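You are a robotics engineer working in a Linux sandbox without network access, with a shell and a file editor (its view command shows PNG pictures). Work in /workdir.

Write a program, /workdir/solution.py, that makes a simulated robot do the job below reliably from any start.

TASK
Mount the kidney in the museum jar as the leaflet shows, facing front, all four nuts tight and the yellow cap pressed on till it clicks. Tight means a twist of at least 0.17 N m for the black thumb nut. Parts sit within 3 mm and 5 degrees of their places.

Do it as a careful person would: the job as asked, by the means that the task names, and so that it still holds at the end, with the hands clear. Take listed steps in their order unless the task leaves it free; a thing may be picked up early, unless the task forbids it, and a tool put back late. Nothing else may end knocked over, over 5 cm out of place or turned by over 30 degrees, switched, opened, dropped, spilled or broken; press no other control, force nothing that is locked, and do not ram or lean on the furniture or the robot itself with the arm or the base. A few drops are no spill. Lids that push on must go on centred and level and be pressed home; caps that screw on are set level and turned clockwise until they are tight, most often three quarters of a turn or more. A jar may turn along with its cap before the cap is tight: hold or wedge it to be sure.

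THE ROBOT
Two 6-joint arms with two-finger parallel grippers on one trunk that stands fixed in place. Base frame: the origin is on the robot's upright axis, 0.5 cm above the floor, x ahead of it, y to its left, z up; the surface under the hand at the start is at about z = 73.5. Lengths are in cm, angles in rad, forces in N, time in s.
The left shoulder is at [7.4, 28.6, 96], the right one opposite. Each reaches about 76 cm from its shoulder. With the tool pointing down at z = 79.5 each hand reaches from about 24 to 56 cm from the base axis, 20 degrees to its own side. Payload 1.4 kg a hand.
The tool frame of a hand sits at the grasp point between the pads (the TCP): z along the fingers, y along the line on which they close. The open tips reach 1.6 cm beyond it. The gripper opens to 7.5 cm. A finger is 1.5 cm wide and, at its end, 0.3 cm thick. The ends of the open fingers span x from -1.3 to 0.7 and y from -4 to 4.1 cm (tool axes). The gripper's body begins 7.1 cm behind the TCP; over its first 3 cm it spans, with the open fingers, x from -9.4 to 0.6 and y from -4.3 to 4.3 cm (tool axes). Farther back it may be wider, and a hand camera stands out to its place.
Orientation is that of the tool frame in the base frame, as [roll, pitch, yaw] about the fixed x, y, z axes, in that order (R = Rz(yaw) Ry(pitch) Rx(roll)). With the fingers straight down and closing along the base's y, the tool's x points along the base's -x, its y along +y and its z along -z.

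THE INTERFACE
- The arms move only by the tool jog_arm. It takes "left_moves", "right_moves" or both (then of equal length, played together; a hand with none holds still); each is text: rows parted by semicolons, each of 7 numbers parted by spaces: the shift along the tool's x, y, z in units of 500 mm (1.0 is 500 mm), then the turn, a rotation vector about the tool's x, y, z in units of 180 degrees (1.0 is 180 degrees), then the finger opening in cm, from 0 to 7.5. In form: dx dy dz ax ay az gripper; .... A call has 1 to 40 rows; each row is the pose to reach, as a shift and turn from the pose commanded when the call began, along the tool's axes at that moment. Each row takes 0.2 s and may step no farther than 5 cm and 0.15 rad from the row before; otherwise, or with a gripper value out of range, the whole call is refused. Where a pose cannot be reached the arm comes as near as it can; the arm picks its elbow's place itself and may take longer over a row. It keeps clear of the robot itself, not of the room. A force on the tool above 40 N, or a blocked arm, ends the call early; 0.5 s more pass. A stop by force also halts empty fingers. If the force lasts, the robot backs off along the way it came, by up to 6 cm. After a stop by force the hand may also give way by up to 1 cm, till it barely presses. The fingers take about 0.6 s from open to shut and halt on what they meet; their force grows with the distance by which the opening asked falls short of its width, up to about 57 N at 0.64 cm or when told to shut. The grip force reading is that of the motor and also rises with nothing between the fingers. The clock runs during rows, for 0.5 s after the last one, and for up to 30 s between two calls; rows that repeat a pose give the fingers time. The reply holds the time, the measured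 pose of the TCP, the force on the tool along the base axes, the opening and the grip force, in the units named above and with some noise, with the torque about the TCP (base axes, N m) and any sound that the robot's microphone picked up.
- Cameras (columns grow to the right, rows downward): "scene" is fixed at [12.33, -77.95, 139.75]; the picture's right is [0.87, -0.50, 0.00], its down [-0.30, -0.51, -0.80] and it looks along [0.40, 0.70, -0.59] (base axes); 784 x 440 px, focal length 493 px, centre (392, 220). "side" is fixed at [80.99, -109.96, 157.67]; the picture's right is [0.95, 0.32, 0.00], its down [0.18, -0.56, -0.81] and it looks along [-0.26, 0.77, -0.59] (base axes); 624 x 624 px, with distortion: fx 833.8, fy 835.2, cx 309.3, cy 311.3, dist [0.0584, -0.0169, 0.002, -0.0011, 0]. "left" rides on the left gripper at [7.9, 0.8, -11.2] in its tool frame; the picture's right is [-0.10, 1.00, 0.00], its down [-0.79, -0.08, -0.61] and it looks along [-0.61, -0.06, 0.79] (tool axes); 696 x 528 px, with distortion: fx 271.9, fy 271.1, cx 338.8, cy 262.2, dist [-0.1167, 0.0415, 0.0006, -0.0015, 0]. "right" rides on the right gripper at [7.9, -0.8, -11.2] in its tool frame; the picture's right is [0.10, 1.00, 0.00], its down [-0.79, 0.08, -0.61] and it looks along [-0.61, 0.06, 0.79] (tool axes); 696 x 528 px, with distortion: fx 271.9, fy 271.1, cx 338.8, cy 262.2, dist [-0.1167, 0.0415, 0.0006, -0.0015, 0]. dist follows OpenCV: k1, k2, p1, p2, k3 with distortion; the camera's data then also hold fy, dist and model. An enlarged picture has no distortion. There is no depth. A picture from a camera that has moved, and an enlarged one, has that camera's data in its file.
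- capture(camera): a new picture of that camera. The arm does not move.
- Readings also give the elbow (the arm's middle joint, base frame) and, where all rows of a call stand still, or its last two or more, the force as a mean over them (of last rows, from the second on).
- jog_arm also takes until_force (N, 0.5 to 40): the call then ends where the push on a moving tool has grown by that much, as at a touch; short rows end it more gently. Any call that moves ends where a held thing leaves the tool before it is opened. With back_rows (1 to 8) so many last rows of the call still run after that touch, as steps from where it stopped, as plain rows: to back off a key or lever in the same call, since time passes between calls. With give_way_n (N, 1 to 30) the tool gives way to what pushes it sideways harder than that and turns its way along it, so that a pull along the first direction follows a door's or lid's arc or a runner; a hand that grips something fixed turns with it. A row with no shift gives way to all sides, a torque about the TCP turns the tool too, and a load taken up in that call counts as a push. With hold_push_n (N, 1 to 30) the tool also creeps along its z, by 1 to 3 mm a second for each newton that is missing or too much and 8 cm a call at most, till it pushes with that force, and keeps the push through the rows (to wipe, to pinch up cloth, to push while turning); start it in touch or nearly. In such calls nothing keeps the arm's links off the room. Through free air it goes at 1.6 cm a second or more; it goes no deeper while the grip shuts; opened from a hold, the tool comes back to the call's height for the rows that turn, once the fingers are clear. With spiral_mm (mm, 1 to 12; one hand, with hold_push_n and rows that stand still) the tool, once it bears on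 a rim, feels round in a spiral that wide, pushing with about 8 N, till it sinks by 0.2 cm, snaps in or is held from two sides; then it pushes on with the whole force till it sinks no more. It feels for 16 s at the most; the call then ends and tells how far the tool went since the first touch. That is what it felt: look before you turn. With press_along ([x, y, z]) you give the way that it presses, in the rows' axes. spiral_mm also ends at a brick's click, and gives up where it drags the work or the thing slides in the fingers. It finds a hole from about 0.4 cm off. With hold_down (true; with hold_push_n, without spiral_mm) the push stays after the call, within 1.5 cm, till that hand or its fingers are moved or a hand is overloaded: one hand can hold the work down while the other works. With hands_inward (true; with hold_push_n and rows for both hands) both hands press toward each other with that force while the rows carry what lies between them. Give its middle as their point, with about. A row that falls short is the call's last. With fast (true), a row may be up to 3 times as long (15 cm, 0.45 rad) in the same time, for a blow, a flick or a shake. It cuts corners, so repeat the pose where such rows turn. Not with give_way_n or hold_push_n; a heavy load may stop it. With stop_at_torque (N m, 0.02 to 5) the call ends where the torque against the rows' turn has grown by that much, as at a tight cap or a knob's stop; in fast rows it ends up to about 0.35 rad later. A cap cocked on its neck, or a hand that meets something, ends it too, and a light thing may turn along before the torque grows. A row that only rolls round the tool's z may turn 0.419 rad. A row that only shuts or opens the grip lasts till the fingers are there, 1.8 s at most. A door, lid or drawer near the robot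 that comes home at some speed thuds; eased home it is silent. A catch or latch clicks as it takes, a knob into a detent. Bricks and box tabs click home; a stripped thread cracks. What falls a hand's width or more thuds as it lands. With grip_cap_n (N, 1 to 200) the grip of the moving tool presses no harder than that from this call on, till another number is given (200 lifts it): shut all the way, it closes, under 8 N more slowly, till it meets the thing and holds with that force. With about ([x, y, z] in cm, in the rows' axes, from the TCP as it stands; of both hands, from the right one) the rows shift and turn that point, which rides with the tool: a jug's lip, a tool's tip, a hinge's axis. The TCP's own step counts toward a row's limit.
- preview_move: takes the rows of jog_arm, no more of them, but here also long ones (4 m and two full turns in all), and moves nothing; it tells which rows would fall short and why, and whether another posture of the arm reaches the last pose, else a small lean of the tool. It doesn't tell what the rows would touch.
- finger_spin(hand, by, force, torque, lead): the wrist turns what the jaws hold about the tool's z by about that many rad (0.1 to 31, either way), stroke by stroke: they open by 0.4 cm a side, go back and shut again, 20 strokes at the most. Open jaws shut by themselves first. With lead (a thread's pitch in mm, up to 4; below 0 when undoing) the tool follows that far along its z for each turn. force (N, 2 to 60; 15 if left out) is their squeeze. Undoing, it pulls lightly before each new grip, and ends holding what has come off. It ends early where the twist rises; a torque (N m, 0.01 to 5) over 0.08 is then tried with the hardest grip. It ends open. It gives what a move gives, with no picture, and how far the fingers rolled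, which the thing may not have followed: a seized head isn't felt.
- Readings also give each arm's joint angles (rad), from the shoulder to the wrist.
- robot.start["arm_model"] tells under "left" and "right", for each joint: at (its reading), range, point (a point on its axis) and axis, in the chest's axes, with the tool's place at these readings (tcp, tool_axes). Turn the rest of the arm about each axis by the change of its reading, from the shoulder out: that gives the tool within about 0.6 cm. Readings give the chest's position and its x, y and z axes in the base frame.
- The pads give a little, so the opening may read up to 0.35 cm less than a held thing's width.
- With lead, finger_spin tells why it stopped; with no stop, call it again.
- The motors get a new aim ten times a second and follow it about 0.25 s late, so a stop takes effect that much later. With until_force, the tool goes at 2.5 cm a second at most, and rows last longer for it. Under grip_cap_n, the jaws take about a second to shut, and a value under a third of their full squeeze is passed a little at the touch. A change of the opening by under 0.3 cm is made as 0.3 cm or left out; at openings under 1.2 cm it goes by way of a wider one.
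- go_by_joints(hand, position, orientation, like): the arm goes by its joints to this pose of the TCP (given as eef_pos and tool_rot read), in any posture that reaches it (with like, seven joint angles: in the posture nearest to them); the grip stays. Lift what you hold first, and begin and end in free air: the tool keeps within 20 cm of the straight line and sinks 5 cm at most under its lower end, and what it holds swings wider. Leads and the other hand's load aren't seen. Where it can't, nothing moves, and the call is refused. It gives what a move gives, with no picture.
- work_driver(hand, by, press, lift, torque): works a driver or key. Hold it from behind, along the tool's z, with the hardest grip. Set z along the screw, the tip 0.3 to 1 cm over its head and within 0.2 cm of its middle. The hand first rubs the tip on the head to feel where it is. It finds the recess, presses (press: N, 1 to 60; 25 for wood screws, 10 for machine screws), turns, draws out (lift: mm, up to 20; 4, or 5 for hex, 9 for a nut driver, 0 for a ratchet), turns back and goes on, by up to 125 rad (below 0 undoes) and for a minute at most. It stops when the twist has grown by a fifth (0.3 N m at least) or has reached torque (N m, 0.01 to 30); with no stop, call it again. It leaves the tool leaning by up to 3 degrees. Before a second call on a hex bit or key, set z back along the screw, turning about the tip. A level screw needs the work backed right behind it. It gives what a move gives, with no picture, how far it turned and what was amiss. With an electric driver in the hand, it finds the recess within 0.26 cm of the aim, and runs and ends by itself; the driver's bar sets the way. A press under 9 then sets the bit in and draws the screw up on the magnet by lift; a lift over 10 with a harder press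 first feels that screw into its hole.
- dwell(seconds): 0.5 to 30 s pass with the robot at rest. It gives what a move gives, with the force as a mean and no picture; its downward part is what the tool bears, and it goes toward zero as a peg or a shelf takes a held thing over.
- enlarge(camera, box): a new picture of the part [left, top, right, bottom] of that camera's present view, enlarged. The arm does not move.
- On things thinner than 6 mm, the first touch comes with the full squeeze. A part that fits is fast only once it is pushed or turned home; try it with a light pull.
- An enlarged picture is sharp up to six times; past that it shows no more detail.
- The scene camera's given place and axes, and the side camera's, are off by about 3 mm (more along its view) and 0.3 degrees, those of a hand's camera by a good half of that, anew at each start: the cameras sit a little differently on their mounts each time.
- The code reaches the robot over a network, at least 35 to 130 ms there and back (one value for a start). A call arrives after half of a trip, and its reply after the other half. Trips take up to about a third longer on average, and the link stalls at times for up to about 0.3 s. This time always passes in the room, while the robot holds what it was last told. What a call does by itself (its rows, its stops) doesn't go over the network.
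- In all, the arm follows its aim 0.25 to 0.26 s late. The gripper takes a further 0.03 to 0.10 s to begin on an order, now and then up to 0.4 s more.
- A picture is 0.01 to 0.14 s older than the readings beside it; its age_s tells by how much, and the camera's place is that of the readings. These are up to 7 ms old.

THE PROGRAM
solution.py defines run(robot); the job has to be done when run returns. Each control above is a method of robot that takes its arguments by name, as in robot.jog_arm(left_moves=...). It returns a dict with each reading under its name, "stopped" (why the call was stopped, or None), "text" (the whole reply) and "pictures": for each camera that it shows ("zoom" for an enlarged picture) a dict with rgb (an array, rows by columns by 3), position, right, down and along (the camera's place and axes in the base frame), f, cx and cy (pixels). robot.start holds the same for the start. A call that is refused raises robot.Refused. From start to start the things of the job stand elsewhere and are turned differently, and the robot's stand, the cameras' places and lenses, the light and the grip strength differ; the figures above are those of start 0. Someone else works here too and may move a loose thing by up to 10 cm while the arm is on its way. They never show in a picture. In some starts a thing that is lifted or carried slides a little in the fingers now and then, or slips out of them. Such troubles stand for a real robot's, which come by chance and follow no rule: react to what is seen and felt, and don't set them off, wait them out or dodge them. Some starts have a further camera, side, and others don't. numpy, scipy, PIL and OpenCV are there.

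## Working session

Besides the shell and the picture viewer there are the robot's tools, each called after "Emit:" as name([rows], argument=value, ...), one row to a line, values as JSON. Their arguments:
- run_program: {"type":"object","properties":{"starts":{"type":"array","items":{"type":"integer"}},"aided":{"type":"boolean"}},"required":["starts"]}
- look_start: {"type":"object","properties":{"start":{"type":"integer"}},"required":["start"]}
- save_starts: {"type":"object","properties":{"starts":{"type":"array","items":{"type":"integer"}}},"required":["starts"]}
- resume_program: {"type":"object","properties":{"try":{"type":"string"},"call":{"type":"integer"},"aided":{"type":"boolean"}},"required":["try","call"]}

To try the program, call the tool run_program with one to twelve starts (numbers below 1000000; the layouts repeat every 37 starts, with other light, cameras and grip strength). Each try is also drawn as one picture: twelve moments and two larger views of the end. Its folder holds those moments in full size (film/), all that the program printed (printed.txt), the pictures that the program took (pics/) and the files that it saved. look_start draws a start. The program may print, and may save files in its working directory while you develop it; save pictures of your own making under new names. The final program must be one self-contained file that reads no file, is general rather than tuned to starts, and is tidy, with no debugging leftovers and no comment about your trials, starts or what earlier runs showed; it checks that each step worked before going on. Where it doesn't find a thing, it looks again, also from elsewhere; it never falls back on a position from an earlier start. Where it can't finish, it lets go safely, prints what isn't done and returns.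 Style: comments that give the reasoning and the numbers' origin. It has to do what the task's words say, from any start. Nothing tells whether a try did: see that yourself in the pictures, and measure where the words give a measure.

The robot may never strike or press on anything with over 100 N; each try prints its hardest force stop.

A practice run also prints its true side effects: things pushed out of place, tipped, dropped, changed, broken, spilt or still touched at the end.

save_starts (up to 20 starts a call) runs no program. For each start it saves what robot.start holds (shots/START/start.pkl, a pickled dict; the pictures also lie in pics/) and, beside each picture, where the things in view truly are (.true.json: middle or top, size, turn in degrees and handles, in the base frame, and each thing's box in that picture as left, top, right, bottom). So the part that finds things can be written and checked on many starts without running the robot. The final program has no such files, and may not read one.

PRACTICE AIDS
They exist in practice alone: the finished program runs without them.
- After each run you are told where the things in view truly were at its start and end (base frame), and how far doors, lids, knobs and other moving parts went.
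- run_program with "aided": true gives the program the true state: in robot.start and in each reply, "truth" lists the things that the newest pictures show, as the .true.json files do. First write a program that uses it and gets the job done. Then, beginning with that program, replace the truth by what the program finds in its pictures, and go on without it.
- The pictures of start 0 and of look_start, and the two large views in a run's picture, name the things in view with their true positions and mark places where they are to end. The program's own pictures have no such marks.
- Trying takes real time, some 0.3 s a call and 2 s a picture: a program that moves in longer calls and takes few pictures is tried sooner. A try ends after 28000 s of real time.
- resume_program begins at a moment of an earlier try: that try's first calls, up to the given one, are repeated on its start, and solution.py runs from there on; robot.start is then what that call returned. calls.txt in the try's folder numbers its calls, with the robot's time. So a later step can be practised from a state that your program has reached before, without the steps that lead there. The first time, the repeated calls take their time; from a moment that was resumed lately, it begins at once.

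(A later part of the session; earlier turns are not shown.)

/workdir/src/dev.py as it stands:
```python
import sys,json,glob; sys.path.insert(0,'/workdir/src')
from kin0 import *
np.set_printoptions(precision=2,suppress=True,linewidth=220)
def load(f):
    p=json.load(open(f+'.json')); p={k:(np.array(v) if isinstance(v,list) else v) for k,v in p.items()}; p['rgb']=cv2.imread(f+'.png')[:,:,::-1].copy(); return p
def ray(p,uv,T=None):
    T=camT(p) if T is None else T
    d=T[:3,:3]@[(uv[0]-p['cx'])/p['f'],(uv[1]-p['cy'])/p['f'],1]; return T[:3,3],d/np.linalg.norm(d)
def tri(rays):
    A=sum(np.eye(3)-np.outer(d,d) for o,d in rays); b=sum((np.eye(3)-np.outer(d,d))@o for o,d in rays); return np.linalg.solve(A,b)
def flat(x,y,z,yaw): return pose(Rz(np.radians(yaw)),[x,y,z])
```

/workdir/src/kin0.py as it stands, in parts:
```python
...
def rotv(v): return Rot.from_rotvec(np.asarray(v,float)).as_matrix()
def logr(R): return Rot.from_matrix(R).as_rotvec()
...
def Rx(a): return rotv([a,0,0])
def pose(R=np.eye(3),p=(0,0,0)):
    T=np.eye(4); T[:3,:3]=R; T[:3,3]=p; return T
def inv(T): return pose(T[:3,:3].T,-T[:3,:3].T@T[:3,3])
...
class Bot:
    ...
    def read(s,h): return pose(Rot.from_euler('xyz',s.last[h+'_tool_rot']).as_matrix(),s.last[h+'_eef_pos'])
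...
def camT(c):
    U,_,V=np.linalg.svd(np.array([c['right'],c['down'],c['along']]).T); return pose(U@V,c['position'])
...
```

```bash
cd /workdir; cat >> src/dev.py <<'E'
def montage(ims,f,cols=3,w=696,bgr=False):
    h=int(w*524/696); o=[]
    for i,im in enumerate(ims):
        s=min(w/im.shape[1],h/im.shape[0]); im=cv2.resize(im if bgr else im[:,:,::-1],None,fx=s,fy=s,interpolation=cv2.INTER_AREA)[:h,:w]
        c=np.zeros((h,w,3),np.uint8); c[:im.shape[0],:im.shape[1]]=im; cv2.putText(c,str(i),(4,16),0,0.55,(0,255,0),1); o.append(c)
    while len(o)%cols: o.append(o[0]*0)
    cv2.imwrite('/workdir/v/'+f,np.vstack([np.hstack(o[i:i+cols]) for i in range(0,len(o),cols)]),[cv2.IMWRITE_JPEG_QUALITY,90])
E
python - <<'E'
import sys; sys.path.insert(0,'src')
from dev import *
P=pickle.load(open('runs/006_start0/data.pkl','rb'))
print([(i,p['tag']) for i,p in enumerate(P)])
montage([P[i]['rgb'] for i in (0,1,2,3,4,5,9,12,13,17,18,19)],'a.jpg',3,620)
montage([P[i]['rgb'] for i in (20,21,22,23,24,25,26,27,32,33,35,36)],'b.jpg',3,620)
E
```

```text
[(0, 'top'), (1, 'top'), (2, 'top'), (3, 'top'), (4, 'top'), (5, 'top'), (6, 'top'), (7, 'top'), (8, 'top'), (9, 'full'), (10, 'nuts'), (11, 'nuts'), (12, 'lid'), (13, 'lid'), (14, 'cap'), (15, 'gasket'), (16, 'gasket'), (17, 'holder'), (18, 'holder'), (19, 'holder'), (20, 'hand'), (21, 'tips'), (22, 'own'), (23, 'owntips'), (24, 'hand'), (25, 'tips'), (26, 'hand'), (27, 'tips'), (28, 'hand'), (29, 'tips'), (30, 'own'), (31, 'owntips'), (32, 'hand'), (33, 'tips'), (34, 'own'), (35, 'owntips'), (36, 'hand'), (37, 'tips')]
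```

View /workdir/v/a.jpg

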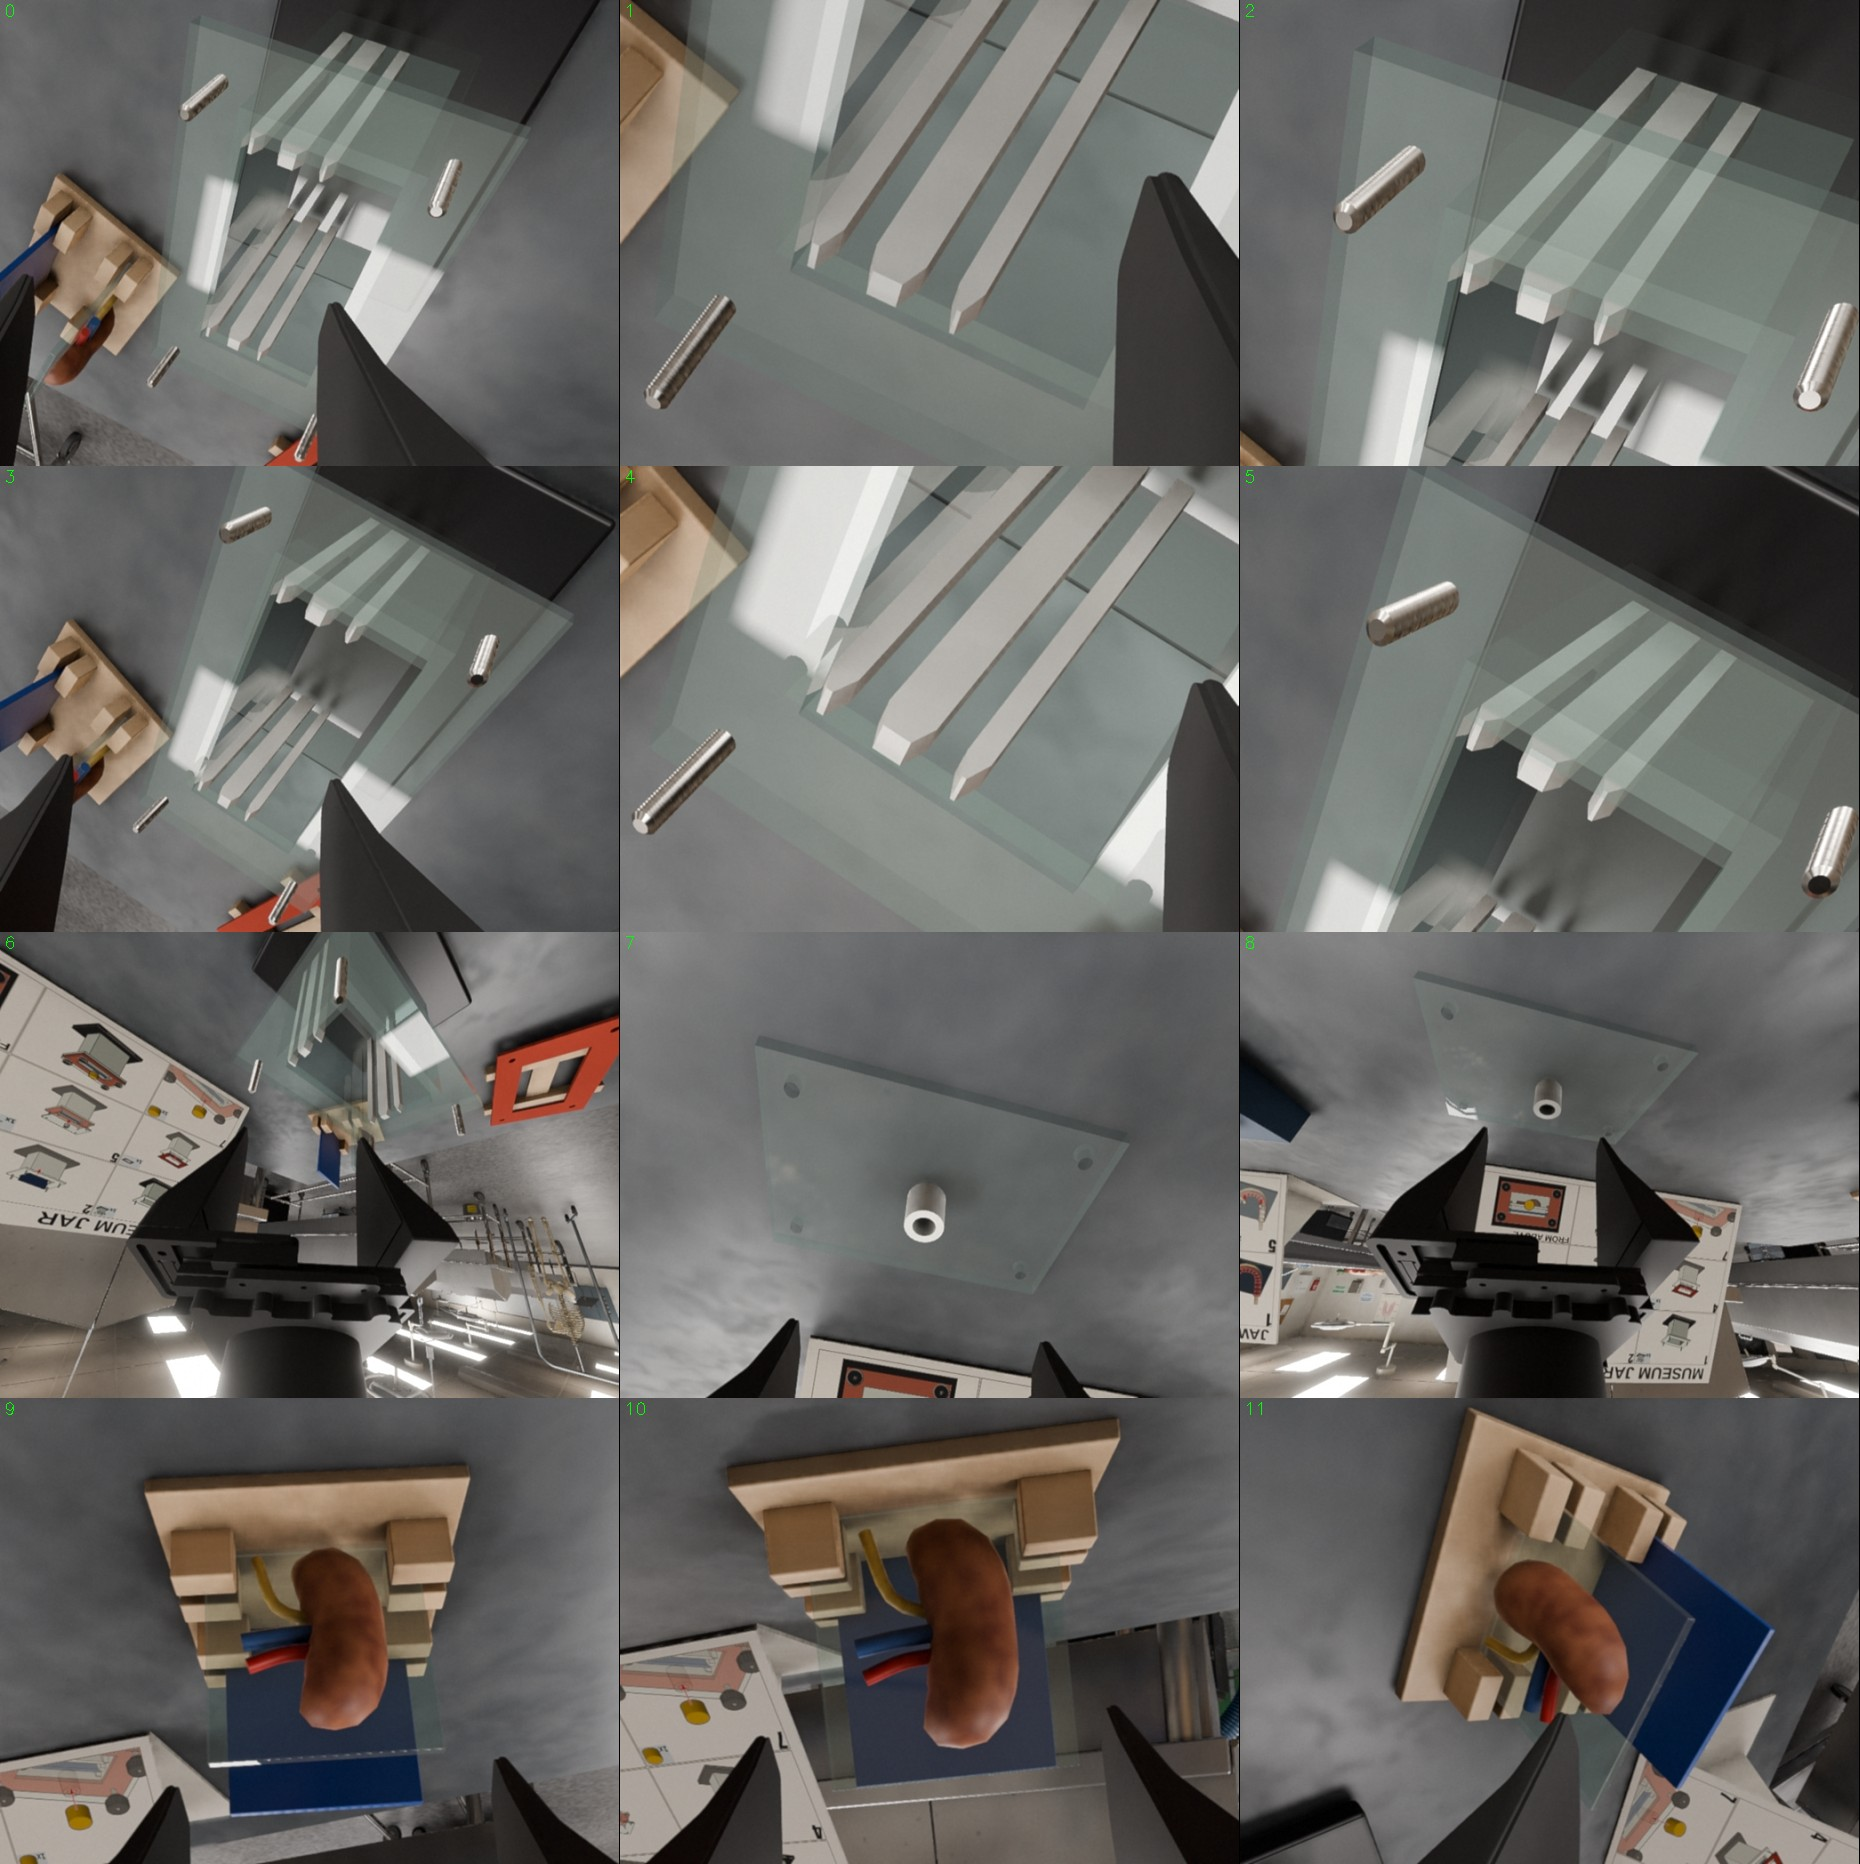

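View /workdir/v/b.jpg

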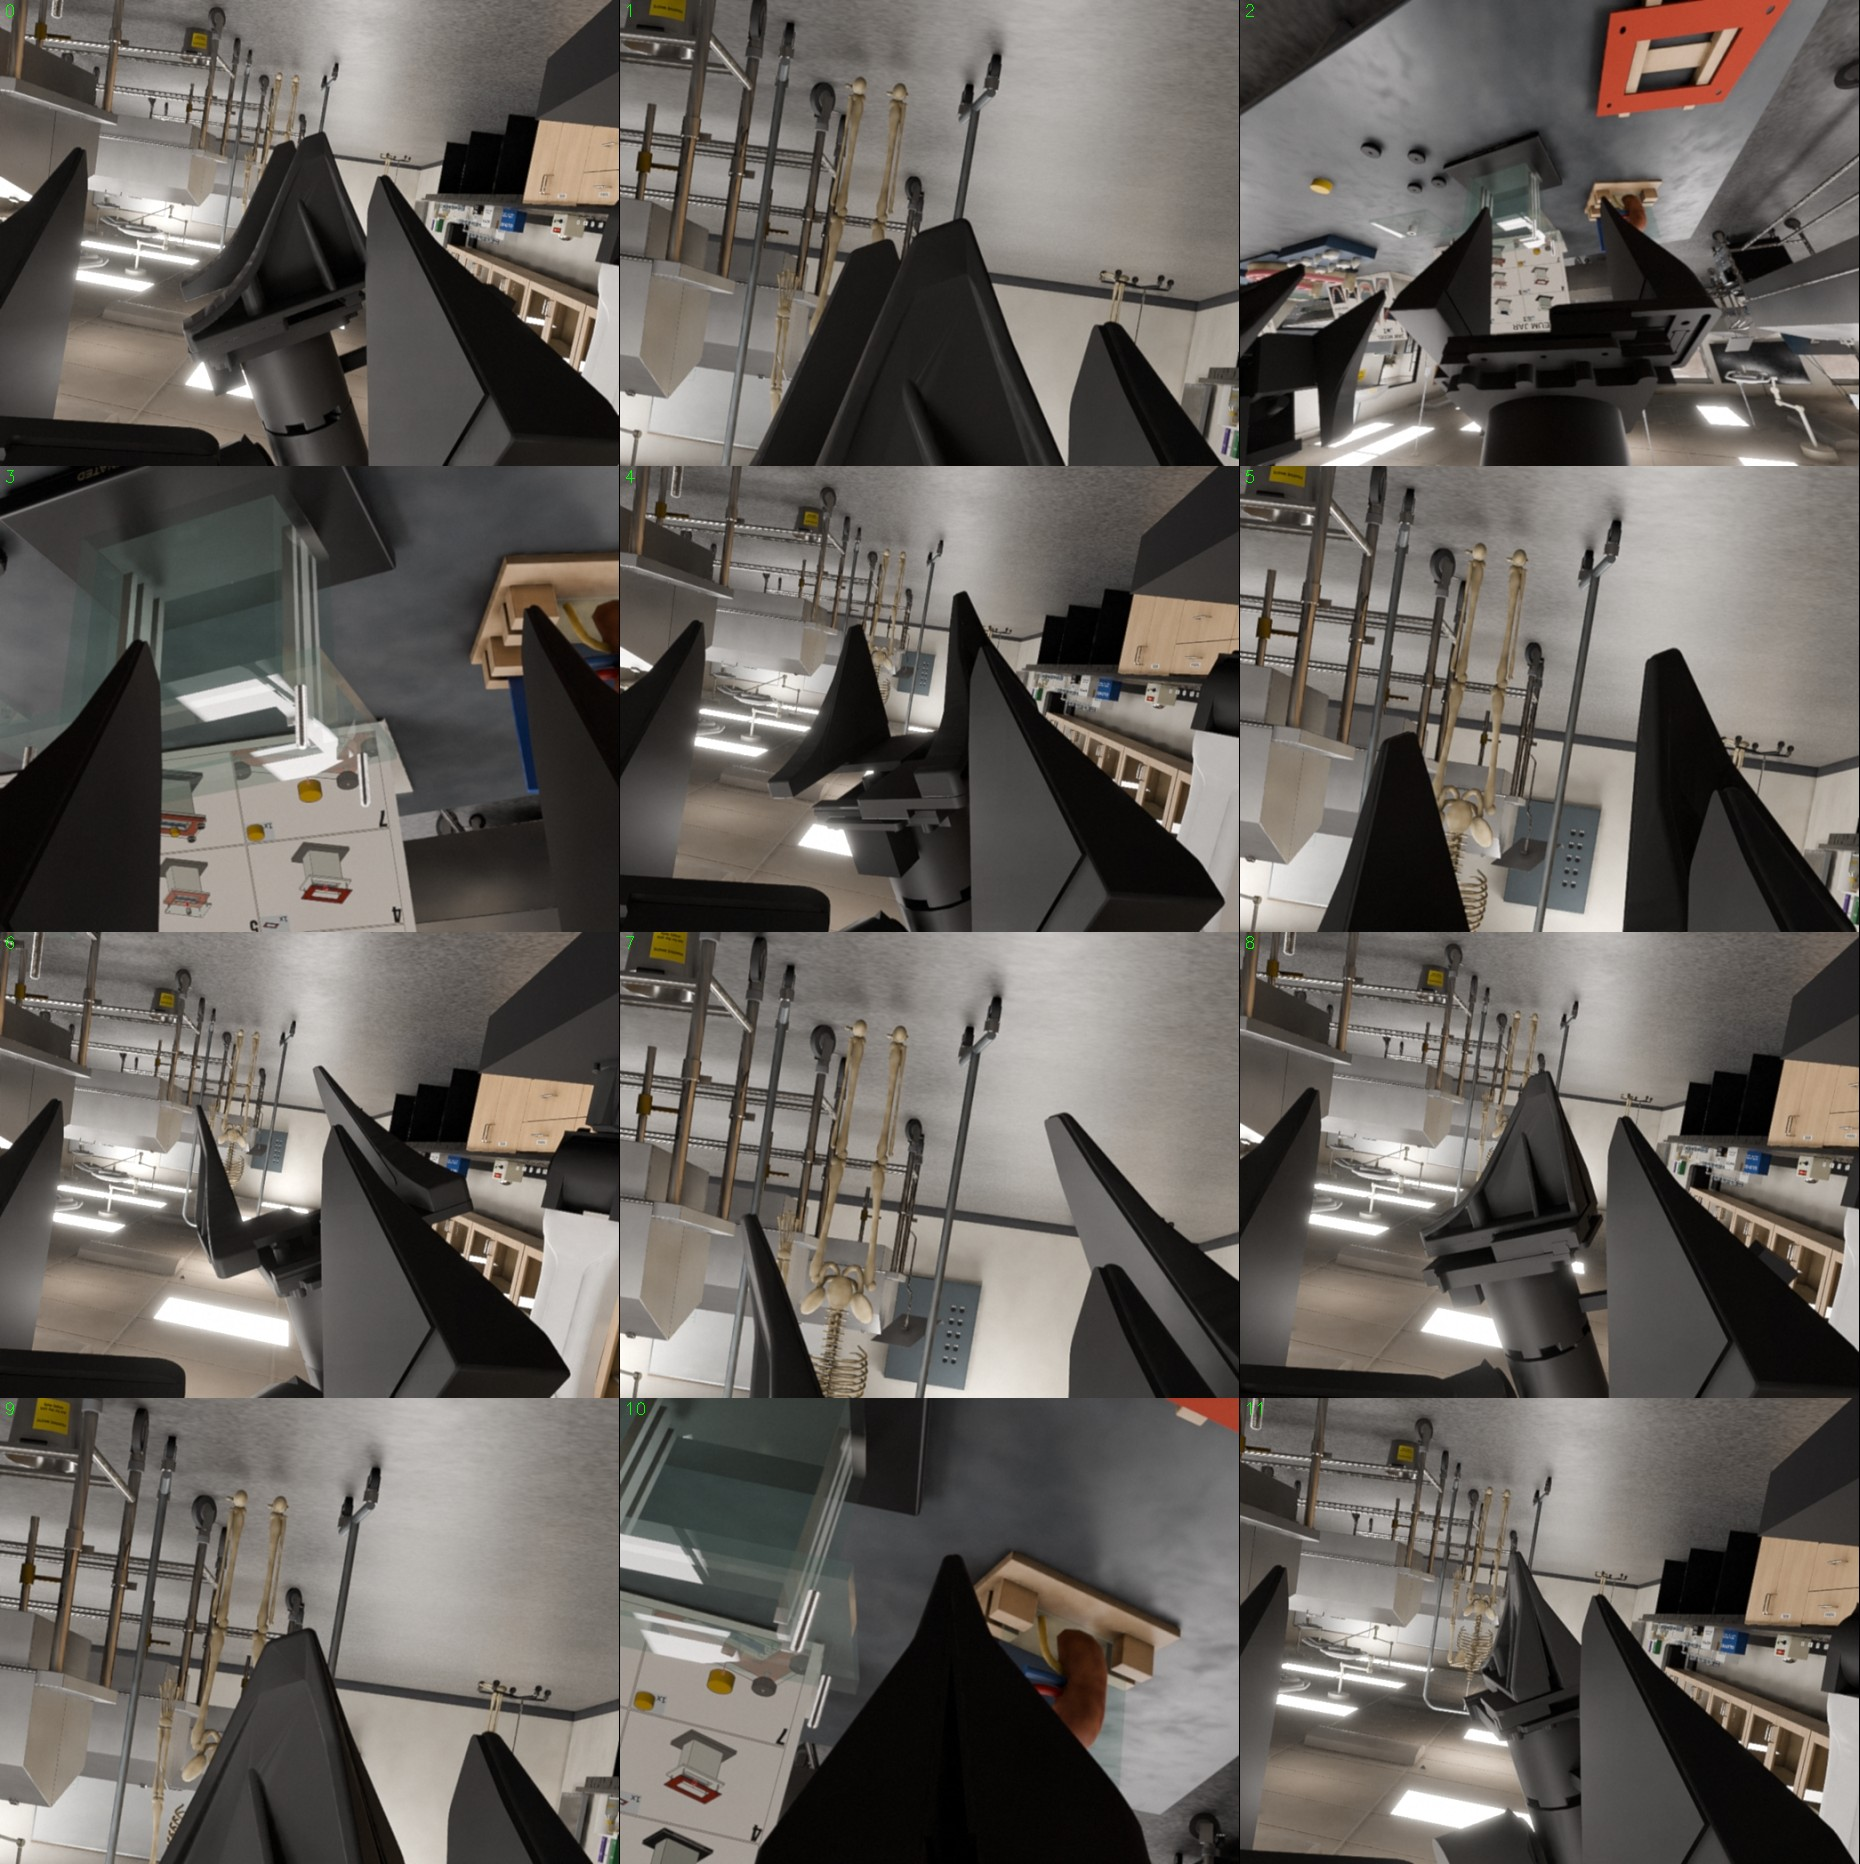

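```bash
cd /workdir; cat > src/vis0.py <<'E'
from scipy.spatial import ConvexHull
def unit(v):
    v=np.asarray(v,float); return v/np.maximum(np.linalg.norm(v,axis=-1,keepdims=True),1e-12)
def apply(T,X): return np.asarray(X,float)@T[:3,:3].T+T[:3,3]
def nudge(T,d): return T@pose(rotv(d[3:]),d[:3])
def gap(A,B):
    D=inv(A)@B; return np.r_[D[:3,3],logr(D[:3,:3])]
LOOKS={'dark':([-1/3,-1/3,-1/3],3.),'bright':([1/3,1/3,1/3],3.),'red':([1,-.5,-.5],5.),'blue':([-.8,-.2,1],3.),'yellow':([.5,.5,-1],5.),'wood':([1,0,-.7],3.),'steel':([0,0,0],5.),'glass':([0,0,0],1.5)}
def corners(x,y,z): return np.array([[a,b,c] for a in x for b in y for c in z],float)
def lathe(x,y,profile,n=32):
    a=np.arange(n)*2*np.pi/n
    return np.vstack([np.c_[x+r*np.cos(a),y+r*np.sin(a),np.full(n,z)] for r,z in profile])
class Shape:
    def __init__(s): s.seg=[]; s.solids=[]
    def edge(s,a,b,n1,n2,look,weight=1.,crease=1.,tag=0):
        if np.dot(n1,n2)>0.6: crease=0
        s.seg.append(np.r_[a,b,n1,n2,LOOKS[look][0],LOOKS[look][1],weight,crease,tag])
    def convex(s,pts,look,weight=1.,crease=0.,solid=True,floor=None,tag=0):
        H=ConvexHull(pts); eq=H.equations
        if solid: s.solids.append(eq[np.unique(eq.round(5),axis=0,return_index=True)[1]])
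        if look is None: return s
        out=[]
        for i,nb in enumerate(H.neighbors):
            for k,j in enumerate(nb):
                if j>i and eq[i,:3]@eq[j,:3]<0.99999:
                    a,b=sorted(np.delete(H.simplices[i],k))
                    if floor is None or max(pts[a,2],pts[b,2])>floor+1e-3: out.append((a,b,i,j))
        for a,b,i,j in sorted(out): s.edge(pts[a],pts[b],eq[i,:3],eq[j,:3],look,weight,crease,tag)
        return s
    def opening(s,pts,look,weight=1.,crease=1.,up=1,tag=0):
        c=pts.mean(0)
        for a,b in zip(pts,np.roll(pts,-1,0)):
            n=unit(np.cross(b-a,[0,0,1])); n*=np.sign(n@(c-a)); s.edge(a,b,[0,0,up],n,look,weight,crease,tag)
        return s
class Frame:
    def __init__(s,T,parent=None,shape=None,name=''): s.T=T; s.parent=parent; s.shape=shape; s.name=name
    def world(s): return s.T if s.parent is None else s.parent.world()@s.T
    def chain(s): return [s]+(s.parent.chain() if s.parent else [])
class View:
    def __init__(s,p,frame):
        s.rgb=p['rgb']; s.img=cv2.GaussianBlur(p['rgb'].astype(np.float32),(0,0),0.9); s.f=p['f']; s.c=np.array([p['cx'],p['cy']])-0.5; s.frame=frame; s.size=np.array(s.rgb.shape[1::-1])
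    def project(s,X):
        C=apply(inv(s.frame.world()),X); return C[...,:2]/np.maximum(C[...,2:],1e-3)*s.f+s.c
def hidden(eye,X,bodies):
    out=np.zeros(len(X),bool)
    for b in bodies:
        W=inv(b.world()); e=apply(W,eye); P=apply(W,X)
        for eq in b.shape.solids:
            a=eq[:,:3]@e+eq[:,3]+0.01; d=P@eq[:,:3].T+eq[:,3]+0.01-a
            d=np.where(np.abs(d)<1e-9,1e-9,d); t=-a/d
            out|=np.where(d<0,t,0).max(1).clip(0)<np.where(d>0,t,1).min(1).clip(None,1)
    return out
def outline(view,body,blockers,spacing=5.):
    S=np.array(body.shape.seg); W=body.world(); C=view.frame.world(); eye=apply(inv(W),C[:3,3])
    v=unit(eye-S[:,:3]); f1=(v*S[:,6:9]).sum(1); f2=(v*S[:,9:12]).sum(1)
    sil=f1*f2<0; keep=sil|((f1>0)&(f2>0)&(S[:,17]>0))
    L=np.linalg.norm(view.project(apply(W,S[:,:3]))-view.project(apply(W,S[:,3:6])),axis=1).clip(0,1500)*keep
    cum=np.cumsum(L); at=np.arange(spacing/2,cum[-1],spacing); i=np.searchsorted(cum,at); t=1-(cum[i]-at)/L[i]
    P=S[i,:3]+(S[i,3:6]-S[i,:3])*t[:,None]; X=apply(W,P); uv=view.project(X)
    N=unit(np.cross(S[i,3:6]-S[i,:3],P-eye)); N*=np.sign((N*(S[i,6:9]+S[i,9:12])).sum(1))[:,None]; N=N@W[:3,:3].T
    ok=(uv>4).all(1)&(uv<view.size-5).all(1)
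    px=np.linalg.norm(X-C[:3,3],axis=1)[:,None]/view.f
    ok[ok]=~hidden(C[:3,3],X[ok],blockers)
    m=ok&sil[i]; ok[m]=~hidden(C[:3,3],(X+N*px*2.5+unit(C[:3,3]-X)*px*10)[m],blockers)
    i=i[ok]
    return dict(view=view,body=body,i=i,t=t[ok],P=P[ok],uv=uv[ok],n=unit((N[ok]@C[:3,:3])[:,:2]),tint=S[i,12:15]*sil[i,None],tau=S[i,15],w=S[i,16]*np.where(sil[i],1,S[i,17]),tag=S[i,18])
def search(o,reach,K=6):
    s=np.arange(-reach-2,reach+3,dtype=np.float32); n=o['n']; tg=n[:,::-1]*[1,-1]
    prof=0
    for k in(-2,0,2):
        m=((o['uv']+k*tg)[:,None]+n[:,None]*s[None,:,None]).astype(np.float32)
        prof=prof+cv2.remap(o['view'].img,m[...,0],m[...,1],cv2.INTER_LINEAR,borderMode=cv2.BORDER_REPLICATE)/3
    d=(prof[:,:-2]-prof[:,2:])/2
    e=np.where(o['tint'].any(1)[:,None],np.einsum('nsc,nc->ns',d,o['tint']),np.linalg.norm(d,axis=2)/1.73)
    a,b,c=e[:,:-2],e[:,1:-1],e[:,2:]
    pk=np.where((b>a)&(b>=c)&(b>0),b,0); pos=s[2:-2]+(0.5*(a-c)/np.minimum(a-2*b+c,-1e-6)).clip(-.5,.5)
    top=np.argsort(-pk,axis=1)[:,:K]; pk=np.take_along_axis(pk,top,1)
    o['at']=np.take_along_axis(pos,top,1); o['s']=pk**2/(pk**2+o['tau'][:,None]**2+0.1*pk[:,:1]**2)
def linear(o,free):
    v=o['view']; C=v.frame.world(); X=apply(o['body'].world(),o['P']); Xc=apply(inv(C),X); n=o['n']; z=Xc[:,2:]
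    r=((Xc[:,:2]/z*v.f+v.c-o['uv'])*n).sum(1)
    g=(np.c_[n,-(n*Xc[:,:2]/z).sum(1)]*v.f/z)@C[:3,:3].T
    J=np.zeros((len(r),6*len(free))); bc=o['body'].chain(); vc=v.frame.chain()
    for k,F in enumerate(free):
        sg=(F in bc)-(F in vc)
        if sg:
            W=F.world(); J[:,6*k:6*k+3]=sg*g@W[:3,:3]; J[:,6*k+3:6*k+6]=sg*np.cross(X-W[:3,3],g)@W[:3,:3]
    o['g']=g
    return r,J
def assign(at,s,r,sig):
    p=s*np.exp(-0.5*((at-r[:,None])/sig)**2); tot=p.sum(1)
    return (p*at).sum(1)/(tot+1e-12)-r, p.max(1)/(p.max(1)+0.25)
def fit(views,bodies,priors,blockers=(),rounds=(1,0,0),seed=0):
    free=list(priors); mean=[F.T.copy() for F in free]; sd=np.concatenate([np.repeat(priors[F],3) if len(priors[F])==2 else priors[F] for F in free]).clip(1e-6)
    rng=np.random.default_rng(seed)
    for wide in rounds:
        obs=[o for v in views for b in bodies for o in [outline(v,b,list(bodies)+list(blockers))] if len(o['P'])]
        J=np.vstack([linear(o,free)[1] for o in obs])*sd
        spread=np.percentile(np.linalg.norm(J,axis=1),90)
        reach=int(np.clip(2.5*spread*wide,8,70))
        for o in obs: search(o,reach)
        at,s,w=(np.concatenate([o[k] for o in obs]) for k in('at','s','w'))
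        x0=np.concatenate([gap(M,F.T) for M,F in zip(mean,free)])/sd
        x=np.zeros(len(sd)); sig=2.5
        if wide:
            pick=rng.permutation(len(w))[:400]; grid=np.arange(-reach-1,reach+2); A=np.eye(len(sd))*wide; sig=max(reach/8,1.5)
            for it in range(10):
                E=(s[pick,:,None]*np.exp(-0.5*((at[pick,:,None]-grid)/sig)**2)).max(1)*w[pick,None]; E[:,[0,-1]]=0
                Z=x+rng.standard_normal((1500,len(sd)))@A.T
                sc=E[np.arange(len(pick)),np.rint(Z@J[pick].T+reach+1).astype(int).clip(0,len(grid)-1)].sum(1)-0.3*((Z+x0)**2).sum(1)
                el=Z[np.argsort(-sc)[:60]]; x=el[:20].mean(0); A=np.linalg.cholesky(np.cov(el.T)+0.1*A@A.T); sig=max(sig*0.75,1.5)
        for it in range(12):
            e,q=assign(at,s,J@x,sig); k=q*w/(sig*sig*4)
            H=J.T@(J*k[:,None])+np.eye(len(sd)); x=x+np.linalg.solve(H,J.T@(k*e)-(x+x0)); sig=max(sig*0.8,0.9)
        for i,F in enumerate(free): F.T=nudge(F.T,(x*sd)[6*i:6*i+6])
    for o in obs: o['r']=linear(o,[])[0]; o['e'],o['q']=assign(o['at'],o['s'],o['r'],1.0)
    return obs
def draw(view,obs,sc=1):
    im=cv2.resize(view.rgb,None,fx=sc,fy=sc,interpolation=cv2.INTER_CUBIC)
    for o in obs:
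        if o['view'] is view:
            uv=(view.project(apply(o['body'].world(),o['P']))+0.5)*sc-0.5
            for p,q in zip(uv,o.get('q',np.zeros(len(uv)))): cv2.circle(im,(int(p[0]*16),int(p[1]*16)),14,(0,255,0) if q>0.5 else (255,0,255),-1,cv2.LINE_AA,4)
    return im
G=dict(bx=9.,by=6.5,bz=1.2,bb=0.12,fx=8.2,fy=5.3,fz=13.8,fz0=13.1,sx=6.8,sy=3.9,sr=0.29,sz=16.7,ri=4.7,ro=5.2,rz0=1.8,rz=13.8,rc=0.5,rcw=0.22,
       r0=-0.45,r1=0.05,r2=0.7,r3=1.7,r4=2.35,r5=2.85,gx=8.2,gy=5.3,gt=0.4,wx=5.1,wy=2.8,hx=6.8,hy=3.9,hr=0.36,
       lx=8.2,ly=5.3,lt=0.7,lhx=6.8,lhy=3.9,lhr=0.36,nr=1.0,ni=0.55,nz=2.8,ur=1.2,uh=1.4,uz=0.3,ui=0.25,cr=1.35,ch=1.6,cb=0.1,
       px=5.1,pt=0.25,ph=11.2,mt=0.25,ox=7.,oy=6.,oz=0.8,kx0=3.6,kx1=6.2,kz=3.4,k0=-4.3,k1=-3.,k2=-2.3,k3=-1.,k4=1.8,k5=3.1,k6=3.8,k7=5.1)
def shapes(G):
    g=type('g',(),G); S={}
    s=S['jar']=Shape(); b=g.bb
    s.convex(np.vstack([corners([-g.bx,g.bx],[b-g.by,g.by-b],[b,g.bz-b]),corners([b-g.bx,g.bx-b],[-g.by,g.by],[b,g.bz-b]),corners([b-g.bx,g.bx-b],[b-g.by,g.by-b],[0,g.bz])]),'dark')
    for sx in(-1,1):
        for y0,y1 in((g.r0,g.r1),(g.r2,g.r3),(g.r4,g.r5)):
            s.convex(np.vstack([corners([sx*g.ri,sx*g.ro],[y0,y1],[g.rz0,g.rz-g.rc]),corners([sx*g.ri,sx*g.ro],[y0+g.rcw,y1-g.rcw],[g.rz])]),'bright',tag=1)
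        for sy in(-1,1): s.convex(lathe(sx*g.sx,sy*g.sy,[(g.sr,g.fz),(g.sr,g.sz-0.15),(g.sr-0.13,g.sz)],24),'steel',tag=2)
    s.convex(corners([-g.fx,g.fx],[-g.fy,g.fy],[g.fz0,g.fz]),'glass',0.5,0.5,solid=False,tag=3)
    s=S['gasket']=Shape(); s.convex(corners([-g.gx,g.gx],[-g.gy,g.gy],[0,g.gt]),'red',crease=0.3,solid=False)
    s.opening(corners([-g.wx,g.wx],[-g.wy,g.wy],[g.gt])[[0,1,3,2]],'red',crease=0.3)
    s=S['lid']=Shape(); s.convex(corners([-g.lx,g.lx],[-g.ly,g.ly],[0,g.lt]),'glass',crease=0.5,solid=False)
    s.convex(lathe(0,0,[(g.nr,g.lt),(g.nr,g.nz)]),'bright'); s.opening(lathe(0,0,[(g.ni,g.nz)]),'steel')
    for sx in(-1,1):
        for sy in(-1,1):
            S['gasket'].opening(lathe(sx*g.hx,sy*g.hy,[(g.hr,g.gt)]),'red'); s.opening(lathe(sx*g.lhx,sy*g.lhy,[(g.lhr,g.lt)]),'glass')
    s=S['nut']=Shape(); s.convex(lathe(0,0,[(g.ur,g.uz),(g.ur,g.uh)]),'dark',crease=0.5); s.opening(lathe(0,0,[(g.ui,g.uh)]),'bright')
    s=S['cap']=Shape(); s.convex(lathe(0,0,[(g.cr,0),(g.cr,g.ch-g.cb),(g.cr-g.cb,g.ch)]),'yellow')
    s=S['plate']=Shape(); s.convex(corners([-g.px,g.px],[-g.pt,g.pt],[0,g.ph]),'blue',crease=0.3)
    s=S['mount']=Shape(); s.convex(corners([-g.px,g.px],[-g.mt,g.mt],[0,g.ph]),'glass',crease=0.3,solid=False)
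    s=S['holder']=Shape(); s.convex(corners([-g.ox,g.ox],[-g.oy,g.oy],[0,g.oz]),'wood',crease=0.5)
    for sx in(-1,1):
        for y in((g.k0,g.k1),(g.k2,g.k3),(g.k4,g.k5),(g.k6,g.k7)): s.convex(corners([sx*g.kx0,sx*g.kx1],y,[g.oz,g.kz]),'steel',0.5,1,floor=g.oz)
    return S
def fingers(w):
    s=Shape()
    for sg in(-1,1):
        s.convex(np.vstack([corners([-.6,.4],[sg*(w/2-.1),sg*(w/2+.4)],[1.8]),corners([-1.6,1.1],[sg*(w/2-.1),sg*(w/2+.9)],[-.5]),corners([-9,1.2],[sg*(w/2-.1),sg*(w/2+2.6)],[-6.5])]),None)
    s.convex(corners([-9.4,1.2],[-w/2-2.6,w/2+2.6],[-6.3,-12]),None)
    return s
E
cat > src/geo1.py <<'E'
from dev import *
exec(open('/workdir/src/vis0.py').read())
S=shapes(G)
H=flat(70.1,10.7,73.5,-118)
B=[Frame(flat(50.3,-6.7,73.5,-96),None,S['jar'],'jar'),Frame(flat(43.6,21,74.9,-111),None,S['gasket'],'gasket'),Frame(flat(54.9,-39.5,73.5,77),None,S['lid'],'lid'),Frame(flat(35.7,-38.6,73.5,0),None,S['cap'],'cap'),
   Frame(H,None,S['holder'],'holder'),Frame(flat(73.2,9,74.3,-118),None,S['plate'],'plate'),Frame(H@pose(Rx(0.035),[0,-2.6,0.8]),None,S['mount'],'mount')]+[Frame(flat(x,y,73.5,0),None,S['nut'],'nut') for x,y in((39.3,-16.7),(35.1,-21.5),(45.5,-19),(44.5,-24.4))]
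P=pickle.load(open('runs/005_start0/data.pkl','rb'))[1][:27]+pickle.load(open('runs/006_start0/data.pkl','rb'))[:20]
if __name__=='__main__':
  ims=[];Ts=[]
  for i,p in enumerate(P):
    t=time.time()
    F=Frame(camT(p)); v=View(p,F); hand=p['cam'] in('left','right')
    bl=[Frame(inv(camT(p))@p['read'][p['cam']],F,fingers(7.5))] if hand else []
    best=None
    for seed in range(3):
        F.T=camT(p) if not(i and np.abs(p['position']-P[i-1]['position']).max()<0.1) else Ts[-1]
        obs=fit([v],B,{F:(0.5,0.03) if hand else (0.3,0.005)},bl,(1,0.4,0,0),seed)
        q=np.concatenate([o['q'] for o in obs]).mean()
        if best is None or q>best[0]: best=(q,F.T,obs)
    q,F.T,obs=best; Ts.append(F.T)
    print(i,p['cam'],'%.2f'%q,F.T[:3,3]-p['position'],np.degrees(logr(F.T[:3,:3]@camT(p)[:3,:3].T)),'%.1f'%(time.time()-t))
    ims.append(draw(v,obs))
  pickle.dump(Ts,open('v/Ts.pkl','wb'))
  montage([ims[i] for i in(0,7,10,15,22,27,29,36,38,39,42,44)],'a.jpg',3,620)
E
PYTHONPATH=src python src/geo1.py
```

```text
Traceback (most recent call last):
  File "/workdir/src/geo1.py", line 1, in <module>
    from dev import *
  File "/workdir/src/dev.py", line 2, in <module>
    from kin0 import *
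  File "/workdir/src/kin0.py", line 3, in <module>
    import cv2
ModuleNotFoundError: No module named 'cv2'
```

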